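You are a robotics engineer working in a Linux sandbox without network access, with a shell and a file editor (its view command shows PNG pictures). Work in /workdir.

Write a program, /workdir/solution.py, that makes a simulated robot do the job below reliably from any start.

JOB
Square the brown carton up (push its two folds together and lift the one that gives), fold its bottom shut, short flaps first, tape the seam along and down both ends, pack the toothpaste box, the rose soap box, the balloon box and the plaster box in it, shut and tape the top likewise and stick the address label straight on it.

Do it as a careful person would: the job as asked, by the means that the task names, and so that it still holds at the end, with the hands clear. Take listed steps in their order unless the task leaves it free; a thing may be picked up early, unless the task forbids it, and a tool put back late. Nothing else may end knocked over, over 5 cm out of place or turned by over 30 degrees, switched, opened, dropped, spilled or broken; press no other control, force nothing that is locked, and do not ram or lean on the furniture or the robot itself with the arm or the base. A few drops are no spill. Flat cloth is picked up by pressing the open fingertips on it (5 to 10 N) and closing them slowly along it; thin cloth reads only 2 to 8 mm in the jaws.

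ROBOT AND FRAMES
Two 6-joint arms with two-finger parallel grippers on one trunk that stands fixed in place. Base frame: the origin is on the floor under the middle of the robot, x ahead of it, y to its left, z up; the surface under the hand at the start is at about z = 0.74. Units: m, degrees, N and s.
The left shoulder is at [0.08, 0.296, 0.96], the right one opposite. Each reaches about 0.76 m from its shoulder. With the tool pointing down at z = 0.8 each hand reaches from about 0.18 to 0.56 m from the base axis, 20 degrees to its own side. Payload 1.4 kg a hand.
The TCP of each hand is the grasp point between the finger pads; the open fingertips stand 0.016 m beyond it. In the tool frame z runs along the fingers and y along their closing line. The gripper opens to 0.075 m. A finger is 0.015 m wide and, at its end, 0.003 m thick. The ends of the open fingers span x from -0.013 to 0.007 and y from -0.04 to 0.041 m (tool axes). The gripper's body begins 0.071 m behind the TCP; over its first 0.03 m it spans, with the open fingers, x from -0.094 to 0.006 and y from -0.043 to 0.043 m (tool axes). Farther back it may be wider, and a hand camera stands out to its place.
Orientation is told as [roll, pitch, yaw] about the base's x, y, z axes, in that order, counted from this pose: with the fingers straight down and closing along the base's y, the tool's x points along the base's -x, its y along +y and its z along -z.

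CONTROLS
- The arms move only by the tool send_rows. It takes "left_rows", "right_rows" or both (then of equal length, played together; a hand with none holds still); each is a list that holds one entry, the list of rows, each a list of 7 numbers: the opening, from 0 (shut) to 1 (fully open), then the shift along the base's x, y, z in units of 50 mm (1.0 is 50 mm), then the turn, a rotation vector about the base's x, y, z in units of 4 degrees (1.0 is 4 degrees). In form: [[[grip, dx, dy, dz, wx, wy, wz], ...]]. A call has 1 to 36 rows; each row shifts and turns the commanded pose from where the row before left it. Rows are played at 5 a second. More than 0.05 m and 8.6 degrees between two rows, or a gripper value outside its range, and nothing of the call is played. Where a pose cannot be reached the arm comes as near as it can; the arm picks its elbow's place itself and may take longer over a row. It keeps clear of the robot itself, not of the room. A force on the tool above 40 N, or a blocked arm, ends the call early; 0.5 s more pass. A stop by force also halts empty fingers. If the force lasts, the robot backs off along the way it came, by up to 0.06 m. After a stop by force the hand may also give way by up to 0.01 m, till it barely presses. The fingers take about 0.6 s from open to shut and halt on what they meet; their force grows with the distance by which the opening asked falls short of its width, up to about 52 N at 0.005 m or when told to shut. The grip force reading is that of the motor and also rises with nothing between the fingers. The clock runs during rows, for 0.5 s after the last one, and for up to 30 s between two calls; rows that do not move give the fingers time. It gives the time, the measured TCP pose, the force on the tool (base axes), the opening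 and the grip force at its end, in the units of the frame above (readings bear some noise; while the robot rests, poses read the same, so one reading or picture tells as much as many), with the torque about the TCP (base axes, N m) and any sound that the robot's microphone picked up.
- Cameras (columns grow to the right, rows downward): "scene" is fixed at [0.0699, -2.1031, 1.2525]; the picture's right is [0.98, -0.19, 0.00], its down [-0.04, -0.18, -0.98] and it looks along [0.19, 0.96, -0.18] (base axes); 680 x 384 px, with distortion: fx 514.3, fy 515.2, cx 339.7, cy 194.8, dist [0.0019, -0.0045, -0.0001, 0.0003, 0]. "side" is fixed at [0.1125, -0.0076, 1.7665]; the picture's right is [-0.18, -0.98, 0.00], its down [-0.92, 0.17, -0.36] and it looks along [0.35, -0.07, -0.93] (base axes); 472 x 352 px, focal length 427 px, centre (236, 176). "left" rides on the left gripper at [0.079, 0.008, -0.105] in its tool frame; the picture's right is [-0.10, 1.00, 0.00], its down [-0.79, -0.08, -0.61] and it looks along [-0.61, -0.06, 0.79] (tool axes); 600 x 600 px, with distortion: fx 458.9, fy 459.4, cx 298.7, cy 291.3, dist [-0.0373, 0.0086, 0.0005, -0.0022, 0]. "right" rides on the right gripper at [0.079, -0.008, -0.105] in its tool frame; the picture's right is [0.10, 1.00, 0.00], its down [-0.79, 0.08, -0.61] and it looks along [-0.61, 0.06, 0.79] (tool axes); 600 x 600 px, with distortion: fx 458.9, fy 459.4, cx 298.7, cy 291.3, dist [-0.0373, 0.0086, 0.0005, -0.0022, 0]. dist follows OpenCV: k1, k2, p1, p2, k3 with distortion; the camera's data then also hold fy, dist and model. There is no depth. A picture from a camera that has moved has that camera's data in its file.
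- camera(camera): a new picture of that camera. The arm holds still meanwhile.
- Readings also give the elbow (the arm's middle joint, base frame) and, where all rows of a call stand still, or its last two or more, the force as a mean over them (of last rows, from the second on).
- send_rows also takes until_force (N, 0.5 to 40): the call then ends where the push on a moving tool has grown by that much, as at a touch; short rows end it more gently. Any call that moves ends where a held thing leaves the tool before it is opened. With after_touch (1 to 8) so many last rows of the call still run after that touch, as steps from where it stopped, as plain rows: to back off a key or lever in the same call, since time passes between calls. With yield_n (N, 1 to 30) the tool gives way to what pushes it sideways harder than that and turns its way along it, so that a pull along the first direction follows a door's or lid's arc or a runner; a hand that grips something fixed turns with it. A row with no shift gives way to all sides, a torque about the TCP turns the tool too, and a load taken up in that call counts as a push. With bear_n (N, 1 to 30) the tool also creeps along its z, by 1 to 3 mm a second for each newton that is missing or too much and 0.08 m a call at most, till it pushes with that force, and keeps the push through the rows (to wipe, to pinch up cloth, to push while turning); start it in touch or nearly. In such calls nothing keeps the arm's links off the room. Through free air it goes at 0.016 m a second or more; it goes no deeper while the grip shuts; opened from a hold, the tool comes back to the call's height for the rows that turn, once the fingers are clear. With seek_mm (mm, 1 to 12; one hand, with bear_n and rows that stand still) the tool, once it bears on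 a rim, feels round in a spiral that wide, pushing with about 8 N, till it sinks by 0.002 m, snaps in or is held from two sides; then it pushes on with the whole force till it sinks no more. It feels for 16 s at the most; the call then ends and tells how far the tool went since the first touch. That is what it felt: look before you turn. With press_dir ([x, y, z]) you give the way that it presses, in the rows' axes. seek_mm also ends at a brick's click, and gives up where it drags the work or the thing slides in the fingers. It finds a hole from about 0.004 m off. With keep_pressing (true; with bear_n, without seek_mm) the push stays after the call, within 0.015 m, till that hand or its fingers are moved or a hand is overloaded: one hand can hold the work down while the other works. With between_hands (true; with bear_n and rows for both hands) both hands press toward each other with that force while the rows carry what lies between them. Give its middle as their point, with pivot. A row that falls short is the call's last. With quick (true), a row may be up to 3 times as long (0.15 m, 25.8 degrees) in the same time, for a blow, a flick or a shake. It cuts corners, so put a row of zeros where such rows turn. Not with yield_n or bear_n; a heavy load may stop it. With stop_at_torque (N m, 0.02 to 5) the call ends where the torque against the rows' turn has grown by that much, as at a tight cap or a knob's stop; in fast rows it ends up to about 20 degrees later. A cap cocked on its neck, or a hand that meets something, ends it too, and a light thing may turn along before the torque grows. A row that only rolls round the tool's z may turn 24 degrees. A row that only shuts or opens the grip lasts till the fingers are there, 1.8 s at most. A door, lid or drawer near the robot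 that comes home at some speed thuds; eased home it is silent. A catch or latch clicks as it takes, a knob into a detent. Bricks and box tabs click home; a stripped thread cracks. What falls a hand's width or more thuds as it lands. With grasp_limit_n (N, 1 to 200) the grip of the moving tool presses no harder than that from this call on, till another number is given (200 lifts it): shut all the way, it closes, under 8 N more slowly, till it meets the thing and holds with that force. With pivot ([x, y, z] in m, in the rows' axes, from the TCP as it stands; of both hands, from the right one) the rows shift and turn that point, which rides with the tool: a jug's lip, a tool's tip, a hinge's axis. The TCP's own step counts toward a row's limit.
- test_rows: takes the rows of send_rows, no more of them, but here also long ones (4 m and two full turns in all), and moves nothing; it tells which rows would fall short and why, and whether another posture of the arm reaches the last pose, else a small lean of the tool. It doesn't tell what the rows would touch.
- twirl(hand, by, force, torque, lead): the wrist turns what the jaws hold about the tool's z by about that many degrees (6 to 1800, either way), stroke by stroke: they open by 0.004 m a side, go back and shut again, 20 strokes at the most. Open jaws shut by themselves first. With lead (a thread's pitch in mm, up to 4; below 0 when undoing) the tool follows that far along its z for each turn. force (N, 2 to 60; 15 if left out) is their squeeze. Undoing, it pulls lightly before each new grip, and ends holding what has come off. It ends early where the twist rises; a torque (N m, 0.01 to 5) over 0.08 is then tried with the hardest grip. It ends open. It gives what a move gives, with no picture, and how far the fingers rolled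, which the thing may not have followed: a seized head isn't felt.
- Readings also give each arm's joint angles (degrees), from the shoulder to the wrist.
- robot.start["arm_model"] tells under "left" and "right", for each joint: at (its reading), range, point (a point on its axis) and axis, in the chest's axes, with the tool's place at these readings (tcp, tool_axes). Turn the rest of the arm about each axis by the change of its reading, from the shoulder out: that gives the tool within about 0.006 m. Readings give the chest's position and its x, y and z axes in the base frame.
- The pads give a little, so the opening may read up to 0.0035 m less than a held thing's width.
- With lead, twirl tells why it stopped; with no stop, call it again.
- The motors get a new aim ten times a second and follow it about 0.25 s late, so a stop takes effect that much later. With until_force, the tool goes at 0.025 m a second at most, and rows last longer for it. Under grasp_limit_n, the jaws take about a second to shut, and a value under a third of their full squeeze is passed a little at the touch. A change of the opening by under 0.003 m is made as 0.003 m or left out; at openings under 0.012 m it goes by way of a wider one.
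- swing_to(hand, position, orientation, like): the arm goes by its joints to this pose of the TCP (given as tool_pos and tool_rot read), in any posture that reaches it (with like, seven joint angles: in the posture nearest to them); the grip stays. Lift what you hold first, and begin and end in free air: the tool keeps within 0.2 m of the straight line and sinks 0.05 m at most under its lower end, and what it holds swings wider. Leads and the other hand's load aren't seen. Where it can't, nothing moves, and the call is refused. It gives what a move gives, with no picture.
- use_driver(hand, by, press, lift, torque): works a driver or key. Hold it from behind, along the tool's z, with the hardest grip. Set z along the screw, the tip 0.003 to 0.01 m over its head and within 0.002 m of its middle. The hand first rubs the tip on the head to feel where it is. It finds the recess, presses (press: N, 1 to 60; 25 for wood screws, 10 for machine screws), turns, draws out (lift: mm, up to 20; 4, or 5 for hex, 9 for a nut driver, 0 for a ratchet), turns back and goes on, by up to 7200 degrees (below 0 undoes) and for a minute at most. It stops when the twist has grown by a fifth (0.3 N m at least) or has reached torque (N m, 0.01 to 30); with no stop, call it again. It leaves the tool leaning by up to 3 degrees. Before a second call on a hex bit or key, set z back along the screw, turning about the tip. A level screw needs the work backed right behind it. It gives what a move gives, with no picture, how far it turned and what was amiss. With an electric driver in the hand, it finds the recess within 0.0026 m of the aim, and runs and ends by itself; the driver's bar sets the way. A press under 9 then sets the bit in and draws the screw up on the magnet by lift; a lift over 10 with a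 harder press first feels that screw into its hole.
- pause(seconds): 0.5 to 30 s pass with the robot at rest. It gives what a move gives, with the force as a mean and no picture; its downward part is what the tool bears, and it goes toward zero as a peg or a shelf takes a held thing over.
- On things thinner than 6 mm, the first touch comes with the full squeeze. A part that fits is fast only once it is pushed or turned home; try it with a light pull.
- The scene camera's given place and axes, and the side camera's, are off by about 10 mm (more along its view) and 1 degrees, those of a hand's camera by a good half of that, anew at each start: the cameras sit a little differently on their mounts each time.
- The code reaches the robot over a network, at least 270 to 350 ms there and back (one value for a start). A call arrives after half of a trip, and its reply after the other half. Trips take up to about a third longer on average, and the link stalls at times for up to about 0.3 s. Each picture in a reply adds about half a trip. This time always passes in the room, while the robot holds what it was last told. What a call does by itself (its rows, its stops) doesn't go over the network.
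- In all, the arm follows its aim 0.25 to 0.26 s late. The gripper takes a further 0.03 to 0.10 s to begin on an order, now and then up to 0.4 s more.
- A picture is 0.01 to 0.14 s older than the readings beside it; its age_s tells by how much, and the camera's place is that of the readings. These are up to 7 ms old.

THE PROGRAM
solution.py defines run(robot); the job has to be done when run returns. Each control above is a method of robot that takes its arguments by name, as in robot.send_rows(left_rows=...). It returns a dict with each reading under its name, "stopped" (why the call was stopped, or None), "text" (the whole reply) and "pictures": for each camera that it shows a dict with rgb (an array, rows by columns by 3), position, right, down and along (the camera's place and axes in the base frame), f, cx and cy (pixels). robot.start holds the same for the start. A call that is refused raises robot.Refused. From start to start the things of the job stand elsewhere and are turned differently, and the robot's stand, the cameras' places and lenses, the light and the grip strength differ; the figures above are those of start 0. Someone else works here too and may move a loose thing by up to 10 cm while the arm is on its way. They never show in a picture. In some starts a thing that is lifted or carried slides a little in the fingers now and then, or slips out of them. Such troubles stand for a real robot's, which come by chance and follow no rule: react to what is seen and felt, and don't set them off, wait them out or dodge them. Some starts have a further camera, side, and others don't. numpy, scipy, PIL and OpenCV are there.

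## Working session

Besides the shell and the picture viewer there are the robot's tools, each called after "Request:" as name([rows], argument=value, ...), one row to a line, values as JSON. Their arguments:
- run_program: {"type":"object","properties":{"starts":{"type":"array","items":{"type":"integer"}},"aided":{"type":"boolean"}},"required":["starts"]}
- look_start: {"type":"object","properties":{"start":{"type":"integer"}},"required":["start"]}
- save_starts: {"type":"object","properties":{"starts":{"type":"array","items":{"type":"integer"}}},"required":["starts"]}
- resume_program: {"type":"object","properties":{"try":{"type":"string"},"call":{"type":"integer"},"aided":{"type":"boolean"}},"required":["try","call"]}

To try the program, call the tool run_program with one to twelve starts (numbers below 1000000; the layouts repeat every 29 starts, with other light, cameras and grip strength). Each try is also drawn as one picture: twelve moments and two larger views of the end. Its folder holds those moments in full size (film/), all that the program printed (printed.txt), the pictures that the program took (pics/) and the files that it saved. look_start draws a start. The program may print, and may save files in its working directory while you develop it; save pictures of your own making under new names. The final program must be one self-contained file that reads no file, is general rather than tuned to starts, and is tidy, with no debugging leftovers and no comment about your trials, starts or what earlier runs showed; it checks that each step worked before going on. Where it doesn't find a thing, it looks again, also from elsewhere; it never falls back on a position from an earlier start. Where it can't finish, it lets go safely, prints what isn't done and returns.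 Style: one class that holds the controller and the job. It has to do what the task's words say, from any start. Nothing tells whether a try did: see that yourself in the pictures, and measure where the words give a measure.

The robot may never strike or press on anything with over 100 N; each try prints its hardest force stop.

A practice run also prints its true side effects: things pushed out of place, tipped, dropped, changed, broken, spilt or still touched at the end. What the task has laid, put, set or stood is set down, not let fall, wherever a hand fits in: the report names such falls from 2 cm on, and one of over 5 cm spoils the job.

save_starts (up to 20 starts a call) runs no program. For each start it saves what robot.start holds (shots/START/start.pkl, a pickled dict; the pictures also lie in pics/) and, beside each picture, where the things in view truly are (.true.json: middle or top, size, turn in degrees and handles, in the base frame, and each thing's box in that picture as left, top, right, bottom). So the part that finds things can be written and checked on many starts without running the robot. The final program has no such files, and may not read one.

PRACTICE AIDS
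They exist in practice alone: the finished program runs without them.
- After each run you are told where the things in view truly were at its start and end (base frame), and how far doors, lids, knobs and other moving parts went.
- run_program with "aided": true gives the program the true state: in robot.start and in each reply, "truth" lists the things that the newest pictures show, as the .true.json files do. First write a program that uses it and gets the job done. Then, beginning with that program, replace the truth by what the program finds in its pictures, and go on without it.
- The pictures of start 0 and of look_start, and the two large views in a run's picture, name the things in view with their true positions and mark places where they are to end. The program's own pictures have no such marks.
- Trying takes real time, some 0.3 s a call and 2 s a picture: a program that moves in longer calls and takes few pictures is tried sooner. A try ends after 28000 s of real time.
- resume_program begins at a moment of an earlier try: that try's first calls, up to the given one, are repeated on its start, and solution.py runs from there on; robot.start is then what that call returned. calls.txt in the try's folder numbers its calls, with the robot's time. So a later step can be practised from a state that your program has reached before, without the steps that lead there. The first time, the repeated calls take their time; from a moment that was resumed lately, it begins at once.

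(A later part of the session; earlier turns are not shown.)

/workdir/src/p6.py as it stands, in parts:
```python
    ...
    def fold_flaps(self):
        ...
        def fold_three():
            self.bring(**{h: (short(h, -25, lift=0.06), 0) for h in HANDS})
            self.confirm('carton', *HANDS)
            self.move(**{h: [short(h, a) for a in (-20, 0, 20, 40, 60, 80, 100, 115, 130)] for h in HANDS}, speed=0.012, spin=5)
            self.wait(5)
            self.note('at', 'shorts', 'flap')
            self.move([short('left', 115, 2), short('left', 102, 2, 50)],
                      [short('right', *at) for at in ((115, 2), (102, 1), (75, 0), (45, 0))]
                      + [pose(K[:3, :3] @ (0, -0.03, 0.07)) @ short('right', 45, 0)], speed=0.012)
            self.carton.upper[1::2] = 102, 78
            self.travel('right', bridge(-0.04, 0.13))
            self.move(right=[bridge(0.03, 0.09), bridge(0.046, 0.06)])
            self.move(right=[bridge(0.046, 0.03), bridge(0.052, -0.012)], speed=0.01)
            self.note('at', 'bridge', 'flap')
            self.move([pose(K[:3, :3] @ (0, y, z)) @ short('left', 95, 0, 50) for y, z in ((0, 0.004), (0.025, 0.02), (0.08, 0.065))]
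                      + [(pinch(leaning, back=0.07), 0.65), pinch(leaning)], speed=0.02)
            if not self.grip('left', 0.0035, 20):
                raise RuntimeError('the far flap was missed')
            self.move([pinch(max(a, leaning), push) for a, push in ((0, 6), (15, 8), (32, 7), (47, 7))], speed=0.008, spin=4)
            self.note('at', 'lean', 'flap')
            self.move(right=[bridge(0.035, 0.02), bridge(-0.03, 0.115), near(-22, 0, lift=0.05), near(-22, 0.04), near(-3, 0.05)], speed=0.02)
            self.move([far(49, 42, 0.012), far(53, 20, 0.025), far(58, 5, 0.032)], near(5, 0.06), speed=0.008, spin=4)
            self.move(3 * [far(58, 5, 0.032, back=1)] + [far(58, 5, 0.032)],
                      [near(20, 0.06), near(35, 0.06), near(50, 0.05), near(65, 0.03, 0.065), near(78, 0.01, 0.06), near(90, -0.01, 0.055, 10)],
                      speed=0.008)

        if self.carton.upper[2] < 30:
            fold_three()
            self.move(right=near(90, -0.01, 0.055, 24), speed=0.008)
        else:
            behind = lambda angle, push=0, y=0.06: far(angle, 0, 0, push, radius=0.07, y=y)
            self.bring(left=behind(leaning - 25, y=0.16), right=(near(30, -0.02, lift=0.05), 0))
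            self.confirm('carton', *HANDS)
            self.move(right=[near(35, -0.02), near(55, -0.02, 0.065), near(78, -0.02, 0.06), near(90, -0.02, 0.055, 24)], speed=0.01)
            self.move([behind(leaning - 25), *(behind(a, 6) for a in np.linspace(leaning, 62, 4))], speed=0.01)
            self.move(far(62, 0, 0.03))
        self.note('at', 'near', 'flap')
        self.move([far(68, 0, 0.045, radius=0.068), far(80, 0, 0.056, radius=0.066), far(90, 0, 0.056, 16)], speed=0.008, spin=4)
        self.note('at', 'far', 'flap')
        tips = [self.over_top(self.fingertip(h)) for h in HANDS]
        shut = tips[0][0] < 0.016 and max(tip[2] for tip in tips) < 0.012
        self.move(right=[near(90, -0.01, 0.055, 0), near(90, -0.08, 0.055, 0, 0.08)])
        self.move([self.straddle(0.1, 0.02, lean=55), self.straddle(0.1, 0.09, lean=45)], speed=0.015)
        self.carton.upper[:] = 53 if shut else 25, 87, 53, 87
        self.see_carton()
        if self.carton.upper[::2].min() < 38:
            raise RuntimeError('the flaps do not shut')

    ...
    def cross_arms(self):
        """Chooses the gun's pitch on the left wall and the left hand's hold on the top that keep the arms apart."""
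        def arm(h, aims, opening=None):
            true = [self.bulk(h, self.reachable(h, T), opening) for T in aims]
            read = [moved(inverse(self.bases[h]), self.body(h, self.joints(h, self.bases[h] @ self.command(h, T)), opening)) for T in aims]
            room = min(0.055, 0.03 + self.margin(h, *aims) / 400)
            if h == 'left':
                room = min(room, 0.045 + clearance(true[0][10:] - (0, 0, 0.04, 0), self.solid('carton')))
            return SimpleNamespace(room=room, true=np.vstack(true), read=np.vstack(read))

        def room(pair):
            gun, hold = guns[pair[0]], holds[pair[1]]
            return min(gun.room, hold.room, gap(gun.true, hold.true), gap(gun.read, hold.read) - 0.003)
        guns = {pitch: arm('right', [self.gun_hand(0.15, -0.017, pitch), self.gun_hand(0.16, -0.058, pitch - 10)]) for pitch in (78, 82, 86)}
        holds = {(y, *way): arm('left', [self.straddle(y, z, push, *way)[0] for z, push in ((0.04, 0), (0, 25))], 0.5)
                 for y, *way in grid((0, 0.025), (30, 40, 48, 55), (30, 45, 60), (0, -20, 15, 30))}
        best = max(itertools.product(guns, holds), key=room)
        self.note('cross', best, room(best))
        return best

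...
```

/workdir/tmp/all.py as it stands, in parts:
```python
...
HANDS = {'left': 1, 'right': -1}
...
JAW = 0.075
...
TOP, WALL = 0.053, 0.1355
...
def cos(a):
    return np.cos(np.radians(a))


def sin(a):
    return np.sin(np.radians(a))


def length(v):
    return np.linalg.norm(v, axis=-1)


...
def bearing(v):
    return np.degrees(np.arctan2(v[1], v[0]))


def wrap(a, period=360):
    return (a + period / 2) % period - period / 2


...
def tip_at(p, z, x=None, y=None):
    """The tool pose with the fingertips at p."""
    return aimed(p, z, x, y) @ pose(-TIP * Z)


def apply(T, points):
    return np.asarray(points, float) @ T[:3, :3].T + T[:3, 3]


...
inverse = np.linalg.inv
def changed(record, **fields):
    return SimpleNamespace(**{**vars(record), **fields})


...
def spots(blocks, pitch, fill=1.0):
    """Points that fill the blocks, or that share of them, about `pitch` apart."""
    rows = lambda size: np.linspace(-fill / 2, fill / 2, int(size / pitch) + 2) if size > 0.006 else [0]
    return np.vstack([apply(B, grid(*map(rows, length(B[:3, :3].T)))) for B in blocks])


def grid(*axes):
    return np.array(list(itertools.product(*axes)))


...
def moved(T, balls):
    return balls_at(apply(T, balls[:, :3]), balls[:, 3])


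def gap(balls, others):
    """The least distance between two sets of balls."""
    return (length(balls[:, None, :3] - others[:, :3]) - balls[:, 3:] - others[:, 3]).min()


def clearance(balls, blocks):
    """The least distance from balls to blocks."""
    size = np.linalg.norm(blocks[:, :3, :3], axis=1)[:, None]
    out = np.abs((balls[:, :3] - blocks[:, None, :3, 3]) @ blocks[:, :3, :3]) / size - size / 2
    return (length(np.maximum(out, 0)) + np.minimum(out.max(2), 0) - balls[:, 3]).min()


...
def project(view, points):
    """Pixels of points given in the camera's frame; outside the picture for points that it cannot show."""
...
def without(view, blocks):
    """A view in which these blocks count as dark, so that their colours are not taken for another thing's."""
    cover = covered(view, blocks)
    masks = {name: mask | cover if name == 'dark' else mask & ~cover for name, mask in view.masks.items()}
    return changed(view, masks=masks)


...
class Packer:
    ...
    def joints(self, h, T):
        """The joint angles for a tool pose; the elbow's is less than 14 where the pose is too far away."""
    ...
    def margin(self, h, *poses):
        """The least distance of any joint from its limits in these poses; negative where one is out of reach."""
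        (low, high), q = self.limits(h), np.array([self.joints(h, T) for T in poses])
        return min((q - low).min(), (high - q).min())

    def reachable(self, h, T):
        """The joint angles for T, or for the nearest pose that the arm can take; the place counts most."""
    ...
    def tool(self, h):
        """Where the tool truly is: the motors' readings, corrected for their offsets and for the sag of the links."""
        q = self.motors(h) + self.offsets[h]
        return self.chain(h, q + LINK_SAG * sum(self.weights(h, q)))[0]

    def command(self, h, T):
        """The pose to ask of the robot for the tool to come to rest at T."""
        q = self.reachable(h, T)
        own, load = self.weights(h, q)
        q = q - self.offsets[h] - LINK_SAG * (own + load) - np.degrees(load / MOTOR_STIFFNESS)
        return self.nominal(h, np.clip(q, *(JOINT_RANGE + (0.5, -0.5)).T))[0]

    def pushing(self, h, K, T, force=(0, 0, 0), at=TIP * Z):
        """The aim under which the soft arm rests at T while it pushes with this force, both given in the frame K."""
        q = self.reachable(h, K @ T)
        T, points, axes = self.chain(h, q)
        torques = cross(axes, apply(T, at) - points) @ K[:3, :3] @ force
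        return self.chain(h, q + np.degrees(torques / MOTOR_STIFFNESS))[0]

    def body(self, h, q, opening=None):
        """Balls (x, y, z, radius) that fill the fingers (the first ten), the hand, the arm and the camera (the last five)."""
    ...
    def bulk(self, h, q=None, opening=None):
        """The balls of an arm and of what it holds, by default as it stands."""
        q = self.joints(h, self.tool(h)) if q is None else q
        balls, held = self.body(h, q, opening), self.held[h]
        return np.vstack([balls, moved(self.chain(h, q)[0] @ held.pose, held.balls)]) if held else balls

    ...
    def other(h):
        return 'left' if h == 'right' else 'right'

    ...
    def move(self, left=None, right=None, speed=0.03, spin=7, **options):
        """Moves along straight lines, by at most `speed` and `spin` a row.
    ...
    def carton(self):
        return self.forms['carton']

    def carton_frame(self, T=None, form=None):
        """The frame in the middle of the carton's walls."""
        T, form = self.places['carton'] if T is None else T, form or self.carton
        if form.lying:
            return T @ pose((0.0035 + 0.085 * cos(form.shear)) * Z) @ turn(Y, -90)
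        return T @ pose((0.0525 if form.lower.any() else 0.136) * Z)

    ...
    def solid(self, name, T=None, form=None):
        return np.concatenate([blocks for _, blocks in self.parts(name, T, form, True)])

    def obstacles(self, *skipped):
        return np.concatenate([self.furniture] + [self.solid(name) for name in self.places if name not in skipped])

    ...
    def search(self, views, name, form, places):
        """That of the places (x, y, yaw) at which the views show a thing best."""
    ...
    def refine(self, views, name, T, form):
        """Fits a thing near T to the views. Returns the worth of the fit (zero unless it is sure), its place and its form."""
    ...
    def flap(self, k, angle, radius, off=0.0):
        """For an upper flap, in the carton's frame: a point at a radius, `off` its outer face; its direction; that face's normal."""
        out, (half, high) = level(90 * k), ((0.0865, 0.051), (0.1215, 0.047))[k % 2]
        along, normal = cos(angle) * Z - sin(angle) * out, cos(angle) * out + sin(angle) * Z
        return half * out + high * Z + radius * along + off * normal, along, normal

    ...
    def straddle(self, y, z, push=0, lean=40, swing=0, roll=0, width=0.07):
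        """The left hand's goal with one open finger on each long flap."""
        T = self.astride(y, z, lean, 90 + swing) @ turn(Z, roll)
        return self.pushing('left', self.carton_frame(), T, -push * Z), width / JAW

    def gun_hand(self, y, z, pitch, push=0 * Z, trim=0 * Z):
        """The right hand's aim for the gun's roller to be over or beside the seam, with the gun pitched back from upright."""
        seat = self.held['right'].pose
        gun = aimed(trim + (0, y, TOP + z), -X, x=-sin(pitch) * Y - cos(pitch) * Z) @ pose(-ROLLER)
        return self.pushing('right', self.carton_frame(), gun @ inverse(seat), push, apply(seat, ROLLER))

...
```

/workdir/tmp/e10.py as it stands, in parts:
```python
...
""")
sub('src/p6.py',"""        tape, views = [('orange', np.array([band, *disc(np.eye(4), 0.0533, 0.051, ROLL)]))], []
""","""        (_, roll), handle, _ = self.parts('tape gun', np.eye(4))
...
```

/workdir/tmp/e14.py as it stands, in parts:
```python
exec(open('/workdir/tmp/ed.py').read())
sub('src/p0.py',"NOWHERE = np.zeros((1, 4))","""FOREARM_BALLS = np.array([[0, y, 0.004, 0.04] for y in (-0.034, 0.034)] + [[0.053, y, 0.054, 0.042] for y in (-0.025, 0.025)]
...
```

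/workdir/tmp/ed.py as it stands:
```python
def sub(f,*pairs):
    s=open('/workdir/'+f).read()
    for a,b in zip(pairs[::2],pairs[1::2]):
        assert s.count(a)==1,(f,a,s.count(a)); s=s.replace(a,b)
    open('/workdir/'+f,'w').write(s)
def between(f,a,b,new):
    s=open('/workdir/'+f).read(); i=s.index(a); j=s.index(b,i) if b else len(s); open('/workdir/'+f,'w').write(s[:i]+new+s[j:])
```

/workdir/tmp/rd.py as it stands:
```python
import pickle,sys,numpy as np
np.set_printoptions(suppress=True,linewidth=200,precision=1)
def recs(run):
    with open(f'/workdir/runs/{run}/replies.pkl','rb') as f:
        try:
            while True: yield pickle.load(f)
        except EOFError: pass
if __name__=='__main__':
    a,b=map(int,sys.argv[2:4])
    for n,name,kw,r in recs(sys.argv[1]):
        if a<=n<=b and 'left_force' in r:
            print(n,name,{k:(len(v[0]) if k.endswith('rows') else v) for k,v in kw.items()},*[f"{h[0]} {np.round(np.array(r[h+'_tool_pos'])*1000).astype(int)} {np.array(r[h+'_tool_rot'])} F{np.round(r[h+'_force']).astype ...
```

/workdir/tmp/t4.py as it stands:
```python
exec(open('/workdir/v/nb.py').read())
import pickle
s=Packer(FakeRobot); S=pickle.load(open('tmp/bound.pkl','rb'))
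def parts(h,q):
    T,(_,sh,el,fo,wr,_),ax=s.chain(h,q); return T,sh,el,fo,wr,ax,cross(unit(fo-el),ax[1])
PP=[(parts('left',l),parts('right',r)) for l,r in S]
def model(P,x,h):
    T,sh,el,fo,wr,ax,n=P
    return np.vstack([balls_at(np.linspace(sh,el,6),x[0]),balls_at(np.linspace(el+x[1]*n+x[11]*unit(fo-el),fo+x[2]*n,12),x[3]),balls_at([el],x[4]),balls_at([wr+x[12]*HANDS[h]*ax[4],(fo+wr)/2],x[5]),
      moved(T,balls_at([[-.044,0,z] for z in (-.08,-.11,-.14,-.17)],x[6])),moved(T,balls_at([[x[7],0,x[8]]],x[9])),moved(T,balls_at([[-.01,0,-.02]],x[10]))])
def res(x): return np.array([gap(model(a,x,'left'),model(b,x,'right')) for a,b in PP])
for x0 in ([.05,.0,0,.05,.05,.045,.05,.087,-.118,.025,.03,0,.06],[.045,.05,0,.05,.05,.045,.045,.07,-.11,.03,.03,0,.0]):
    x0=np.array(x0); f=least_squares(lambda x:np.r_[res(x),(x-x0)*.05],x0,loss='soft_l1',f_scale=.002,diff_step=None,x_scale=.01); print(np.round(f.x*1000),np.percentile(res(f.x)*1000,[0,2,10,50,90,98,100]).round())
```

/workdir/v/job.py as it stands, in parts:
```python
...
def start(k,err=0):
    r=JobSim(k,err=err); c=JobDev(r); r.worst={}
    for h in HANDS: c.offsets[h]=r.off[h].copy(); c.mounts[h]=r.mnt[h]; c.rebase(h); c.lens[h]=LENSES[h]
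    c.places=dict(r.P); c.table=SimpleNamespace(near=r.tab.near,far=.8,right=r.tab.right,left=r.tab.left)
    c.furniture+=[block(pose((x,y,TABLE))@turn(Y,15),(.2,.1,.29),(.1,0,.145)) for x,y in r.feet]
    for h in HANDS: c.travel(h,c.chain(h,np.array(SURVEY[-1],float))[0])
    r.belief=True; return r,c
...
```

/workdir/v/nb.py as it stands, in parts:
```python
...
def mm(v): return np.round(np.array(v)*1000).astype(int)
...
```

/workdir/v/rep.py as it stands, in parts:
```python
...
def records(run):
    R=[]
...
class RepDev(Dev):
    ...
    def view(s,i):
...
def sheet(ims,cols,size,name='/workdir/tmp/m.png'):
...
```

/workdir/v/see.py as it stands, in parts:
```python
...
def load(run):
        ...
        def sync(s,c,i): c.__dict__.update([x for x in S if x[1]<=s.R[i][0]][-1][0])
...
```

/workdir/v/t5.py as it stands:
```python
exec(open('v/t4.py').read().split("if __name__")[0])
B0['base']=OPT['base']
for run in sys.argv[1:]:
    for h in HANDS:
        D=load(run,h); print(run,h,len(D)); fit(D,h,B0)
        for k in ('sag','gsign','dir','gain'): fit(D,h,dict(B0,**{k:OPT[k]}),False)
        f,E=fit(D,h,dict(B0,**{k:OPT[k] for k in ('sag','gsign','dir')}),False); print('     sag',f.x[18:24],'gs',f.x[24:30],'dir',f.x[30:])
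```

```bash
cd /workdir; cat > tmp/u10.py <<'E'
exec(open('/workdir/v/rep.py').read())
import re
for d in sorted(glob.glob(sys.argv[1])):
    L=open(d+'/log.txt').read(); R=records(d[5:])
    for m in re.finditer(r'#(\d+) shorts',L):
        a=int(m[1]); o=[]; y0=None
        for n,k,kw,r in R:
            if a-2<=n<=a+17 and (k=='send_rows' or n==a-2):
                T={t['name'][13:]:t for t in r.get('truth') or [] if 'carton' in t['name']}
                w=[T[k] for k in ('front top flap','front bottom flap','left wall','right wall','back wall') if k in T]
                if 'left wall' in T and 'right wall' in T:
                    p,q=np.array(T['left wall']['centre']),np.array(T['right wall']['centre']); y=wrap(bearing(p-q)-90,180); c=(p+q)/2
                    if y0 is None: y0=y,c
                    o.append(f'{y-y0[0]:.0f}')
                else: o.append('.')
        print(d[9:],a,' '.join(o),mm(c-y0[1])[:2] if y0 else '')
E
python3 tmp/u10.py 'runs/08[79]_start*'; cat tmp/o1.txt tmp/o2.txt | tail -6
```

```text
start1 143 0 0 0 . . 0 0 0 1 . . 8 8 8 [-3 -5]
start1 390 0 0 . . . . . . . . . 9 9 9 [ 9 -6]
start10 143 0 1 1 . . 1 1 1 1 . 3 11 11 11 [ -3 -11]
start12 167 0 0 -0 . . 0 0 -0 0 . . 6 6 6 [-4 -9]
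start12 470 0 0 0 0 0 0 . . . . . 9 . 9 [ 9 -7]
start13 155 0 0 0 . . 0 1 1 1 . . 9 9 9 [-1 -7]
start13 406 0 0 . . . . . . . . . 4 5 5 [-1 -1]
start14 152 0 0 0 . . 0 0 0 1 . . 8 8 8 [-3 -9]
start14 409 0 0 . . . . . . . . . 5 5 5 [ 2 -1]
start4 158 0 0 0 . . 0 0 -0 1 . 2 8 8 8 [ -3 -11]
start4 429 0 0 0 0 0 0 0 -0 0 1 1 6 6 6 [-2 -4]
start7 144 0 0 0 . . 0 0 1 1 . . 9 9 9 [-10 -13]
start8 154 0 0 0 . . 0 0 0 0 . . 7 7 7 [ -5 -12]
start8 421 0 0 . . . . . . . . . 8 8 8 [ 7 -7]
start15 141 0 0 0 . 0 0 0 1 1 . . 11 11 11 [ -3 -16]
start16 170 0 -0 -0 . . -0 -0 1 0 . 1 8 8 8 [ -6 -10]
start18 233 0 -0 -0 . 0 0 0 -0 1 . . 11 11 11 [ -4 -16]
start19 154 0 0 0 0 0 0 0 1 1 2 0 6 6 6 [ -8 -11]
start19 407 0 0 . . . . . . . . . 9 10 10 [ 7 -6]
start20 155 0 0 0 . . 0 0 0 0 . . 6 6 6 [-3 -6]
start20 408 0 0 . . . . . . . . . 6 6 6 [ 5 -4]
start36 144 0 -0 -0 . -0 -0 -0 2 2 . 2 10 10 10 [ -4 -13]
start39 142 0 0 0 0 0 0 0 1 0 . . 13 12 13 [  4 -16]
[ 464 -122] 9.876415546234316 [ 53 -18  22] [193  31 -16]
[ 460. -120.    5.   90.    0.    5.   34.   50.   14.] gap 35 (23, 26) m 16 10 26 [ 28  27  -3 157]
[ 464 -122] 9.876415546234316 [ 53 -18  22] [193  31 -16]
[ 460. -120.    5.   90.    8.   34.   25.   47.   14.] gap 24 (23, 26) m 16 1 26 [ 15  41  -3 126]
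[520. -29.  -9.  89.  -9.  60.  17.  69.  83.] gap 32 (16, 32) m 1 11 1 [ 77  39  73 203]
```

```bash
cd /workdir; cat > tmp/u11.py <<'E'
exec(open('/workdir/v/see.py').read().split("if __name__")[0])
for run,call in (('089_start18',233),('089_start19',407)):
    c=load(run); i=[i for i,x in enumerate(c.robot.R) if x[0]==call][0]; c.robot.sync(c,i); c.reading=c.robot.R[i][3]; self=c; K=c.carton_frame()
    def near(angle, y, radius=0.07, push=None, lift=0.0):
        tip, _, normal = self.flap(2, angle, radius, 0.004)
        push = np.interp(angle, (-5, 10, 90), (0, 0.3, 0.42)) / radius if push is None else push
        return self.pushing('right', K, tip_at(tip + (0, y, lift), 0.3 * X + sin(33) * Y - cos(33) * Z, x=Y), -push * normal)
    def far(angle, roll, width, push=7.5, back=0, radius=0.06, y=0.086):
        (tip, _, normal), (_, up, side) = self.flap(0, angle, radius, 0.003), self.flap(0, roll, 0)
        T = tip_at(tip + y * Y - width / 2 * side, -cos(58) * up - sin(58) * Y, x=Y)
        return self.pushing('left', K, T, -push * normal - back * X), width / JAW
    B=lambda h,T,o: c.body(h,c.reachable(h,T),o)
    for y in (-.01,.02,.035,.05):
        o=[]
        for l,r in ((far(58,5,.032),near(50,y)),(far(58,5,.032),near(90,y,.055,24)),(far(90,0,.056,16),near(90,y,.055,24))):
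            L,R=B('left',*l),B('right',r,0); D=length(L[:,None,:3]-R[:,:3])-L[:,3:]-R[:,3]; k=np.unravel_index(D.argmin(),D.shape); o.append((int(D.min()*1000),int(k[0]),int(k[1]),int(c.margin('right',r))))
        print(run,y,o)
E
python3 tmp/u11.py;  cat tmp/o1.txt tmp/o2.txt
```

```text
089_start18 -0.01 [(107, 9, 41, 15), (97, 9, 41, 17), (93, 9, 41, 17)]
089_start18 0.02 [(82, 3, 0, 10), (75, 7, 41, 12), (68, 9, 41, 12)]
089_start18 0.035 [(67, 3, 0, 7), (64, 7, 41, 10), (57, 9, 41, 10)]
089_start18 0.05 [(53, 3, 0, 5), (54, 7, 41, 7), (45, 9, 41, 7)]
089_start19 -0.01 [(108, 9, 41, 19), (98, 9, 41, 21), (95, 9, 41, 21)]
089_start19 0.02 [(83, 3, 0, 13), (76, 7, 41, 16), (70, 9, 41, 16)]
089_start19 0.035 [(68, 3, 0, 11), (65, 7, 41, 13), (58, 9, 41, 13)]
089_start19 0.05 [(53, 3, 0, 8), (56, 7, 41, 11), (47, 9, 41, 11)]
[ 464 -122] 9.876415546234316 [ 53 -18  22] [193  31 -16]
[ 460. -120.    5.   90.    0.    5.   34.   50.   14.] gap 35 (23, 26) m 16 10 26 [ 28  27  -3 157]
[ 464 -122] 9.876415546234316 [ 53 -18  22] [193  31 -16]
[ 460. -120.    5.   90.    8.   34.   25.   47.   14.] gap 24 (23, 26) m 16 1 26 [ 15  41  -3 126]
[520. -29.  -9.  89.  -9.  60.  17.  69.  83.] gap 32 (16, 32) m 1 11 1 [ 77  39  73 203]
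```

```bash
cd /workdir; pkill -f tmp/t5.py; cat > tmp/u12.py <<'E'
exec(open('/workdir/v/see.py').read().split("if __name__")[0])
import re,time
def cross_arms(self,P,H):
    def arm(h, aims, opening=None):
        room = min(0.035, 0.015 + self.margin(h, *aims) / 400)
        if room<0.005: return None
        true = [self.bulk(h, self.reachable(h, T), opening) for T in aims]
        read = [moved(inverse(self.bases[h]), self.body(h, self.joints(h, self.bases[h] @ self.command(h, T)), opening)) for T in aims]
        if h == 'left':
            room = min(room, 0.025 + clearance(true[1][10:], self.solid('carton')))
        return SimpleNamespace(room=room, true=true, read=read,m=self.margin(h,*aims))
    def room(pair,show=0):
        gun, hold = guns[pair[0]], holds[pair[1]]
        g=lambda a,b: min(gap(a[0],b[0])+.005,gap(np.vstack(a[1:]),b[1]))
        o=gun.room, hold.room, g(gun.true, hold.true)+.005, g(gun.read, hold.read)
        return mm(o) if show else min(o)
    guns = {p: arm('right', [self.gun_hand(0.15, -0.012, p), self.gun_hand(WALL, -0.017, p,-7*Y), self.gun_hand(WALL, -0.06, p - 10,-7*Y)]) for p in P}
    holds = {(y, *way): arm('left', [self.straddle(y, z, push, *way)[0] for z, push in ((0.04, 0), (0, 25))], 0.5) for y, *way in H}
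    guns={k:v for k,v in guns.items() if v}; holds={k:v for k,v in holds.items() if v}
    return [(p,(np.array(b:=max(holds,key=lambda k:room((p,k))))*(1000,1,1,1)).astype(int).tolist(),room((p,b),1).tolist()) for p in guns]
for run in sys.argv[1:]:
    c=load(run)
    for m in list(re.finditer(r'#(\d+) cross',open(f'runs/{run}/log.txt').read()))[:1]:
        i=[i for i,x in enumerate(c.robot.R) if x[0]==int(m[1])+25][0]; c.robot.sync(c,i); c.reading=c.robot.R[i][3]; t=time.time()
        print(run,mm(c.places['carton'][:2,3]),round(bearing(c.places['carton'][:,0])))
        for x in cross_arms(c,(86,90,94,98),grid((-.02,0,.025),(25,33,40,48,55),(30,45,60,75),(-20,0,15,30))): print('  ',*x)
E
python3 tmp/u12.py 089_start39 089_start36 089_start20 089_start15 089_start19 087_start13
```

```text
089_start39 [ 461 -118] 10
   86 [-20, 40, 45, 0] [35, 35, 26, 27]
   90 [0, 40, 45, 30] [35, 35, 34, 32]
   94 [-20, 40, 45, 0] [35, 35, 36, 37]
   98 [-20, 40, 30, 0] [35, 35, 35, 52]
089_start36 [ 454 -119] 7
   86 [0, 40, 45, 30] [35, 35, 34, 30]
   90 [0, 40, 45, 30] [35, 35, 35, 36]
   94 [0, 40, 45, 30] [35, 35, 36, 41]
   98 [0, 40, 45, 30] [35, 35, 37, 47]
089_start20 [ 454 -113] 4
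   86 [0, 40, 45, 30] [35, 35, 30, 35]
   90 [0, 40, 45, 30] [35, 35, 35, 42]
   94 [-20, 40, 45, 0] [35, 35, 37, 36]
   98 [-20, 40, 45, 0] [35, 35, 39, 43]
089_start15 [ 462 -119] 10
   86 [0, 40, 45, 30] [35, 35, 34, 25]
   90 [0, 40, 45, 30] [35, 35, 35, 32]
   94 [0, 40, 45, 30] [35, 35, 35, 37]
   98 [0, 40, 45, 30] [35, 35, 37, 42]
089_start19 [ 459 -116] 5
   86 [0, 40, 45, 30] [35, 35, 31, 28]
   90 [0, 40, 45, 30] [35, 35, 35, 35]
   94 [0, 40, 45, 30] [35, 35, 37, 40]
   98 [0, 40, 45, 30] [35, 35, 39, 44]
087_start13 [ 457 -112] 7
   86 [0, 40, 45, 30] [35, 35, 33, 32]
   90 [0, 40, 45, 30] [35, 35, 35, 39]
   94 [0, 40, 45, 30] [35, 35, 37, 46]
   98 [-20, 40, 45, 0] [35, 35, 38, 38]
```

```bash
cd /workdir; cat > tmp/e15.py <<'E'
exec(open('/workdir/tmp/ed.py').read())
between('src/p6.py',"        def arm(h, aims, opening=None):","        best = max(itertools.product(guns","""        def arm(h, aims, opening, blocks):
            true = np.vstack([self.bulk(h, self.reachable(h, T), opening)[10:] for T in aims])
            read = np.vstack([self.body(h, self.joints(h, self.bases[h] @ self.command(h, T)), opening) for T in aims])
            return SimpleNamespace(room=min(0.035, 0.015 + self.margin(h, *aims) / 400, 0.025 + clearance(true, blocks)),
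                                   true=true, read=moved(inverse(self.bases[h]), read))

        def room(pair):
            gun, hold = guns[pair[0]], holds[pair[1]]
            return min(gun.room, hold.room, gap(gun.true, hold.true) + 0.005, gap(gun.read, hold.read))
        guns = {pitch: arm('right', [self.gun_hand(0.15, -0.012, pitch), self.gun_hand(WALL, -0.017, pitch, -7 * Y),
                                     self.gun_hand(WALL, -0.06, pitch - 10, -7 * Y)], 0, self.obstacles('carton')[2:])
                for pitch in (78, 82, 86, 91, 96)}
        holds = {(y, *way): arm('left', [self.straddle(y, z, push, *way)[0] for z, push in ((0.04, 0), (0, 25))], 0.5, self.solid('carton'))
                 for y, *way in grid((0, -0.02, 0.025), (33, 40, 48), (30, 45, 60), (0, 15, 30, -20))}
""")
sub('src/p6.py',"""near(-22, 0.04), near(-3, 0.05)], speed=0.02)
            self.move([far(49, 42, 0.012), far(53, 20, 0.025), far(58, 5, 0.032)], near(5, 0.06), speed=0.008, spin=4)
            self.move(3 * [far(58, 5, 0.032, back=1)] + [far(58, 5, 0.032)],
                      [near(20, 0.06), near(35, 0.06), near(50, 0.05), near(65, 0.03, 0.065), near(78, 0.01, 0.06), near(90, -0.01, 0.055, 10)],
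                      speed=0.008)
""","""near(-22), near(-3)], speed=0.02)
            self.move([far(49, 42, 0.012), far(53, 20, 0.025), far(58, 5, 0.032)], near(5), speed=0.008, spin=4)
            self.move(3 * [far(58, 5, 0.032, back=1)] + [far(58, 5, 0.032)], [near(a) for a in (20, 35, 50, 65, 78)] + [near(90, 10)],
                      speed=0.008)
""","near(-22, 0, lift=0.05)","near(-22, y=0, lift=0.05)",
"""        def near(angle, y, radius=0.07, push=None, lift=0.0):
            tip, _, normal = self.flap(2, angle, radius, 0.004)
""","""        def near(angle, push=None, y=0.04, lift=0.0):
            radius = np.interp(angle, (50, 90), (0.07, 0.055))
            tip, _, normal = self.flap(2, angle, radius, 0.004)
""","near(90, -0.01, 0.055, 24), speed=0.008)","near(90, 24), speed=0.008)",
"right=(near(30, -0.02, lift=0.05), 0))","right=(near(30, y=0, lift=0.05), 0))",
"[near(35, -0.02), near(55, -0.02, 0.065), near(78, -0.02, 0.06), near(90, -0.02, 0.055, 24)]","[near(35), near(55), near(78), near(90, 24)]",
"[near(90, -0.01, 0.055, 0), near(90, -0.08, 0.055, 0, 0.08)]","[near(90, 0), near(90, 0, 0.02, 0.02), near(90, 0, -0.08, 0.08)]")
E
python3 tmp/e15.py; awk '/== 5 /,0' runs/089_start16/log.txt | cut -c1-165 | sed -n '17,44p'
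```

```text
   #229 roll [-35  12] miss [  3   7 -58] [-2 -2 -6] true [ -31 -150  -46] C[ -52 -119]8.4
   #231 roll [ 0 12] miss [ 25  -7 -40] [ 0 -7  0] true [   8 -165  -26] C[ -46 -152]13.2
   #233 roll [45 12] miss [  0 -25 -24] [  0 -11  -1] true [  -7 -137   -9] C[ -34 -143]15.2
   #235 roll [90 12] miss [-23 -40  -2] [ -4 -16   5] true [  -8 -129   27] C[ -16 -155]25.3
   #237 roll [145  12] miss [ -7 -45  43] [ -5 -14   8] true [  -8 -107   86] C[ -17 -181]29.0
   #239 roll [150 -12] miss [  8 -23  96] [ -1 -13  16] true [-11 -85 121] C[ -23 -201]27.2
   #242 carton [ 443 -114] 0 err [ -28 -196]19.2 sd 2.3 1.3 n 11 ev 0.37
   #244 carton [ 438 -100] 10 err [ -32 -182]29.0 sd 9.2 1.6 n 36 ev 0.40
   #246 carton [ 447 -109] 4 err [ -23 -190]23.5 sd 9.2 1.6 n 17 ev 0.37
   #248 carton [ 453 -125] 13 err [ -17 -206]32.0 sd 11.6 6.1 n 20 ev 0.34
Trying to tape the bottom: the carton is not to be seen at the tape gun.
     sight_gun:1453<lay_strip:1512<tape_seam:1554<guarded:1872<<lambda>:1880 #248
   !! #252 reach left -22 [ 356  129 1286] [  48   20    9  114  113 -104]
   #265 tape gun [ 359 -535] 38 err [-8 -1]0.3 sd 0.3 0.3 n 117 ev 0.87
   #269 carton [ 446 -104] 6 err [ 34 -75]35.4 sd 0.9 0.5 n 32 ev 0.60
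   #269 carton [402 -28] -29 err [-10   1]0.2 sd 0.4 0.2 n 280 ev 1.00
     form 1 [90 90 90 90] bbf:42 btf:1 fbf:52 ftf:1 lbf:88 ltf:1 rbf:87 rw:90
   #271 tape left [203 200  96 108  46 213  10  15  15]
   #273 tape left [ 18  48  52 162 259 222  10  14  14]
   #277 carton [418 -38] -36 err [-9  3]-0.1 sd 0.9 0.1 n 136 ev 0.98
   #277 confirm carton 0.92 130.1132588616656 [ 16 -10] -6.7
Trying to tape the bottom: the carton has been moved.
     confirm:863<drag:1164<shift:1317<tape_seam:1552<guarded:1872 #277
   !! #281 reach left -24 [ 457   44 1091] [ 26  48   2 106  55 -76]
   #288 tape gun [ 358 -534] 39 err [-9  0]0.7 sd 0.4 0.3 n 154 ev 0.91
   #292 carton [417 -40] -35 err [-10   1]0.3 sd 0.4 0.1 n 288 ev 0.98
     form 1 [90 90 90 90] bbf:42 fbf:52 ftf:1 lbf:88 rbf:87 rtf:0 rw:90
   #294 tape left [  9   1   5 109  76 205   7   4   4]
```

```bash
cd /workdir; awk '/== 5 /,0' runs/089_start16/log.txt | cut -c1-165 | sed -n '1,16p;45,52p'; python3 tmp/rd.py 089_start16 223 229 | cut -c1-190; grep -n -E "^2(2[3-9]) " runs/089_start16/calls.txt; cat > tmp/u13.py <<'E'
exec(open('/workdir/v/rep.py').read())
a,b=map(int,sys.argv[2:4])
for n,k,kw,r in records(sys.argv[1]):
    T={t['name'][13:]:t for t in r.get('truth') or [] if 'carton' in t['name']}
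    if a<=n<=b and 'left wall' in T and 'right wall' in T:
        p,q=np.array(T['left wall']['centre']),np.array(T['right wall']['centre']); print(n,k[:4],[h[0] for h in kw if 'rows' in h],mm((p+q)/2),round(wrap(bearing(p-q)-90,180)),end='; ')
E
python3 tmp/u13.py 089_start16 212 232
```

```text
== 5 tape the bottom #193 t476
   #195 tape gun [ 353 -536] 39 err [-8  1]-0.3 sd 0.4 0.2 n 120 ev 0.92
   #199 carton [ 449 -119] 7 err [-9  2]-0.2 sd 0.2 0.1 n 600 ev 0.99
     form -1 [46 83 53 89] bbf:46 fbf:53 ftf:1 lbf:89 rbf:89 rtf:-0 rw:92
   #202 tape gun [ 352 -538] 38 err [-9 -1]-0.9 sd 0.3 0.2 n 32 ev 1.00
   #202 confirm tape gun 1.00 32.0 [ 0 -2] -0.6
   #209 carton [ 449 -119] 7 err [-9  2]-0.1 sd 0.9 0.3 n 175 ev 1.00
   #209 gauge [-4 -1  3] [-1.4 -0.3  0.4] sd [1.  2.7 1.4] [1.3 0.6 1.1] 58
   #212 cross 86 [ 0. 48. 60. 15.] 48
   #213 roll [-160  -50] miss [4 0 4] [ 0  0 -4] true [ -15 -161  -45] C[-28  -3]-1.1
   #215 roll [-136  -50] miss [1 8 3] [ 0 -7 -2] true [ -18 -136  -45] C[-27  -4]-1.1
   #217 roll [-136   -6] miss [ 0 10  2] [ 1 -7 -5] true [ -20 -138   -4] C[-27  -4]-1.1
   #219 roll [-112   28] miss [  3 -11   6] [ 0 -3 -3] true [ -19 -131   34] C[-27  -4]-1.1
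   #221 roll [-112   12] miss [-13 -13 -11] [-1 -3  0] true [ -32 -131    5] C[-27  -4]-1.1
   #223 roll [-70  12] miss [  0 -49 -12] [ 1 -7  6] true [ -22 -130    5] C[-27  -4]-1.1
   #225 roll [-70  12] miss [-57 -57 -65] [ 0 -5 -4] true [ -83 -138  -53] C[-26  -4]-1.0
   >> #295 left hand out of reach, approached as far as the arm can: row 3 (row 3: joint 6 at its end (1 is at the shoulder); short by 0.005 m and 1.0 degrees)
Trying to tape the bottom: an arm cannot get there.
     play:532<play:1822<travel:622<look:800<tape_shows:1536 #295
   #306 tape gun [ 358 -533] 39 err [-9  1]0.7 sd 0.3 0.2 n 138 ev 0.91
   #310 carton [419 -41] -35 err [-8  0]0.2 sd 0.4 0.2 n 286 ev 0.99
     form -1 [90 90 90 90] bbf:42 btf:1 fbf:52 lbf:88 rbf:87 rtf:0 rw:90
   #312 tape left [177   9  75  60  89 159   2   7   7]
   #314 tape left [138  84  82  82  47 162  10   2   2]
223 send_rows {'right_rows': 7} l [ 432 -144  951] [ -8.  -40.8 -73.7] F[ 1  1 21] w69 r [ 479 -225 1128] [-94.2 -76.9  95.7] F[ 1 -7  6] w22 
225 send_rows {'right_rows': 5} l [ 432 -144  951] [ -8.1 -40.7 -73.6] F[-1  1 21] w69 r [ 466 -227 1067] [-53.4 -69.6  56.9] F[ 0 -5 -4] w22 
227 send_rows {'left_rows': 16} l [ 426   87 1009] [  1.3 -51.5 -81.2] F[ 1 -1  0] w69 r [ 463 -209 1061] [-32.7 -74.2  39.1] F[-1 -1 -3] w22 
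228 send_rows {'left_rows': 16} l [ 338  426 1073] [ -4.1 -49.7  30.6] F[0 0 1] w69 r [ 463 -209 1060] [-32.4 -74.2  38.9] F[ 0  0 -4] w22 
229 send_rows {'right_rows': 16} l [ 338  426 1072] [ -4.1 -49.7  30.7] F[0 0 1] w69 r [ 498 -106 1075] [-65.9 -68.3  73.8] F[-2 -2 -6] w22 
223:223 540.6 s send_rows
224:224 540.9 s camera
225:225 542.9 s send_rows
226:226 543.2 s camera
227:227 547.4 s send_rows
228:228 551.5 s send_rows
229:229 555.6 s send_rows
212 send ['l'] [ 477 -115  876] 8; 213 send ['r'] [ 477 -115  876] 8; 214 came [] [ 477 -115  876] 8; 215 send ['r'] [ 476 -114  876] 8; 216 came [] [ 476 -114  876] 8; 217 send ['r'] [ 476 -114  876] 8; 218 came [] [ 476 -114  876] 8; 219 send ['r'] [ 476 -114  876] 8; 220 came [] [ 476 -114  876] 8; 221 send ['r'] [ 476 -114  876] 8; 222 came [] [ 476 -114  876] 8; 223 send ['r'] [ 476 -114  876] 8; 224 came [] [ 476 -114  876] 8; 225 send ['r'] [ 475 -115  876] 8; 226 came [] [ 475 -115  876] 8; 227 send ['l'] [490 -78 876] 1; 229 send ['r'] [500   0 876] -1; 230 came [] [500   1 876] -1; 231 send ['r'] [494  34 894] -6; 232 came [] [494  34 894] -6; 
```

```bash
cd /workdir; cat > tmp/u14.py <<'E'
exec(open('/workdir/v/rep.py').read())
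import re
for d in sorted(glob.glob(sys.argv[1])):
    L=open(d+'/log.txt').read(); R=records(d[5:]); o=[]
    def at(a,b):
        for n,k,kw,r in R:
            T={t['name'][13:]:t for t in r.get('truth') or [] if 'carton' in t['name']}
            if a<=n<=b and 'left wall' in T and 'right wall' in T:
                p,q=np.array(T['left wall']['centre']),np.array(T['right wall']['centre']); return np.r_[(p+q)[:2]*500,wrap(bearing(p-q)-90,180)]
    for m in list(re.finditer(r'#(\d+) roll \[-160  -50\]',L))[:3]:
        a=int(m[1]); p,q=at(a-14,a-4),at(a-1,a+8); t=re.search(r'roll \[-112   28\] miss (\[.*?\]).*\n.*miss (\[.*?\]).*true (\[.*?\]|\?)',L[m.start():])
        if p is not None and q is not None: o.append(f"d{(q-p).round().astype(int).tolist()} "+(' '.join(re.sub(r'\s+',' ',g) for g in t.groups()) if t else ''))
    print(d[9:],' | '.join(o))
E
python3 tmp/u14.py 'runs/08[79]_start*'
```

```text
start1 d[1, 0, 0] [0 1 4] [-9 -3 -4] [ -8 -105 11] | d[0, 0, 0] [4 5 6] [-8 1 -3] [ -3 -107 11]
start10 d[1, 0, 0] [-3 -1 4] [-9 -3 -5] [ -8 -107 12] | d[5, 0, 0] [1 4 6] [-9 2 -2] [ -14 -108 11]
start12 d[1, 0, 0] [ 1 10 5] [-7 8 -4] [ -4 -104 12]
start13 d[1, 0, 0] [-1 5 3] [-9 1 -6] [ -8 -104 12]
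start14 d[1, 1, 0] [2 7 3] [-7 3 -5] [ -4 -106 12]
start4 d[2, 0, 0] [0 1 6] [-9 -3 -3] [ -9 -106 11] | d[0, 0, 0] [1 3 5] [-7 -2 -3] [ -3 -105 12]
start7 d[2, 0, 0] [3 6 4] [-5 5 -2] [ -4 -106 12]
start8 d[1, 0, 0] [2 7 3] [-4 5 -3] [ 0 -106 12]
start15 d[-1, 0, 0] [1 6 5] [-4 5 0] [ -1 -103 12]
start16 d[19, 6, 1] [ 3 -11 6] [-13 -13 -11] [ -32 -131 5]
start17 
start18 d[10, 1, 0] [10 8 1] [-10 7 -12] [ -16 -105 12] | d[13, 2, 0] [ 7 10 4] [-14 6 -13] [ -7 -108 12] | d[8, 0, 0] [-2 9 5] [-11 6 -7] [ -19 -105 11]
start19 d[0, 0, 0] [1 9 6] [-6 7 -2] [ -1 -106 11]
start20 d[0, 0, 0] [0 6 3] [-3 3 -1] [ -1 -103 12]
start36 d[0, 0, 0] [1 2 5] [-9 1 -5] [ -4 -107 11] | d[6, 1, 0] [-2 3 8] [-11 2 -3] [ -13 -107 12] | d[3, 0, 0] [ 4 15 5] [-6 13 0] [ -17 -105 12]
start39 d[1, 0, 0] [-1 2 4] [-7 0 -3] [ -9 -107 11] | d[8, 1, 0] [1 4 6] [-9 3 -4] [ -13 -104 11] | d[8, 1, 0] [ 3 11 5] [-6 8 -2] [ -10 -107 12]
```

```bash
cd /workdir; cat > tmp/u15.py <<'E'
exec(open('/workdir/v/see.py').read().split("if __name__")[0])
c=load('089_start16'); i=[i for i,x in enumerate(c.robot.R) if x[0]==212][0]; c.robot.sync(c,i); c.reading=c.robot.R[i][3]
im=[]
for h in HANDS:
    lens=c.lens[h]; cam=c.tool(h)@lens.mount; I=np.full((600,600,3),200,np.uint8)
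    for B in c.solid('carton',form=changed(c.carton,upper=np.full(4,90))):
        for p in project(lens,apply(inverse(cam),spots([B],.004))): cv2.circle(I,tuple(p.astype(int).tolist()),2,(180,120,60),-1)
    for b in moved(inverse(cam),np.vstack([c.bulk(h)[:22],c.bulk(h)[42:],c.bulk(c.other(h))])):
        if b[2]>.03: cv2.circle(I,tuple(project(lens,b[:3]).astype(int).tolist()),int(460*b[3]/b[2]),(0,0,0),1)
    im.append(I[::-1,::-1])
sheet(im,2,400)
E
python3 tmp/u15.py
```

```text
(no output)
```

View /workdir/tmp/m.png

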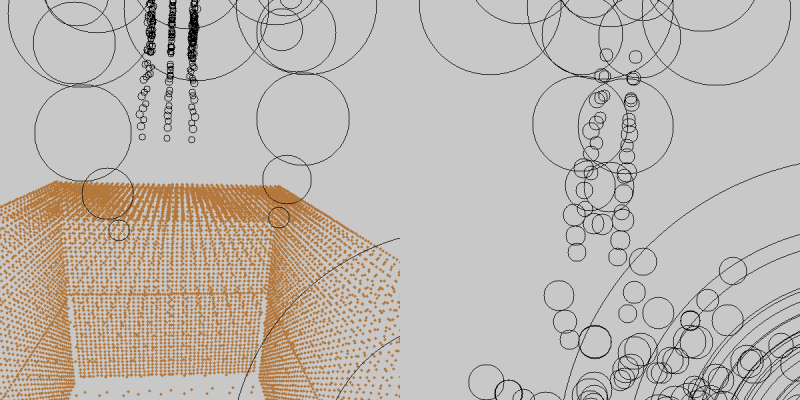

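```bash
cd /workdir; cat > tmp/u16.py <<'E'
exec(open('/workdir/v/see.py').read().split("if __name__")[0])
for spec in sys.argv[1:]:
    run,*ns=spec.split(':'); c=load(run)
    for group in ns:
        ids=[i for i,x in enumerate(c.robot.R) if str(x[0]) in group.split(',') and x[1]=='camera']; V=[c.view(i) for i in ids]
        if c.held['right']: V=[without(v,c.solid('tape gun',c.tool('right')@c.held['right'].pose)) for v in V]
        T=V[-1].truth; lo='top' if c.carton.lower.any() else 'bottom'; o=[]
        c.note=lambda n,*a: o.append(f'n{a[2]} s{a[3]:.3f}')
        for far,near in ((53,53),(25,53),(90,90)):
            w,P,f=c.refine(V,'carton',c.places['carton'],changed(c.carton,upper=np.array([far,88.,near,88]))); o[-1]+=f' {f.upper[::2].round().astype(int)}'
        print(run,group,[round(T.get(f'brown carton {k} {lo} flap',{}).get('now',-1)) for k in ('back','front')],' | '.join(o))
E
python3 tmp/u16.py 089_start18:254,256:260,262:286 089_start16:197,199:209:271:273:271,273:294 089_start19:$(grep -m1 gauge runs/089_start19/log.txt | awk '{print substr($1,2)}'):$(grep " tape [lr]" runs/089_start19/log.txt | head -2 | awk '{print substr($1,2)}' | paste -sd,)
```

```text
089_start18 254,256 [30, 52] n372 s0.965 [57 51] | n458 s0.999 [29 51] | n354 s0.956 [90 90]
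089_start18 260,262 [30, 52] n213 s0.950 [62 51] | n297 s0.991 [30 51] | n227 s0.942 [90 90]
089_start18 286 [23, 53] n177 s0.961 [51 53] | n216 s1.000 [23 54] | n169 s0.959 [90 90]
089_start16 197,199 [46, 53] n599 s0.995 [46 53] | n493 s0.970 [33 53] | n486 s0.980 [90 90]
089_start16 209 [46, 53] n174 s0.996 [46 54] | n151 s0.980 [32 54] | n120 s0.924 [90 90]
089_start16 271 [42, 52] n126 s0.997 [41 53] | n95 s0.934 [28 53] | n99 s0.964 [90 90]
089_start16 273 [42, 52] n200 s0.995 [41 54] | n145 s0.974 [25 54] | n163 s0.995 [90 90]
089_start16 271,273 [42, 52] n295 s0.999 [41 54] | n219 s0.955 [28 54] | n226 s0.978 [90 90]
089_start16 294 [42, 52] n81 s0.970 [53 52] | n80 s0.998 [25 52] | n79 s0.954 [90 90]
089_start19 193 [48, 53] n200 s0.997 [48 54] | n95 s0.837 [25 54] | n152 s0.928 [90 90]
089_start19 ,258 [90, 90] n145 s0.998 [53 54] | n102 s0.967 [26 53] | n143 s1.000 [90 90]
```

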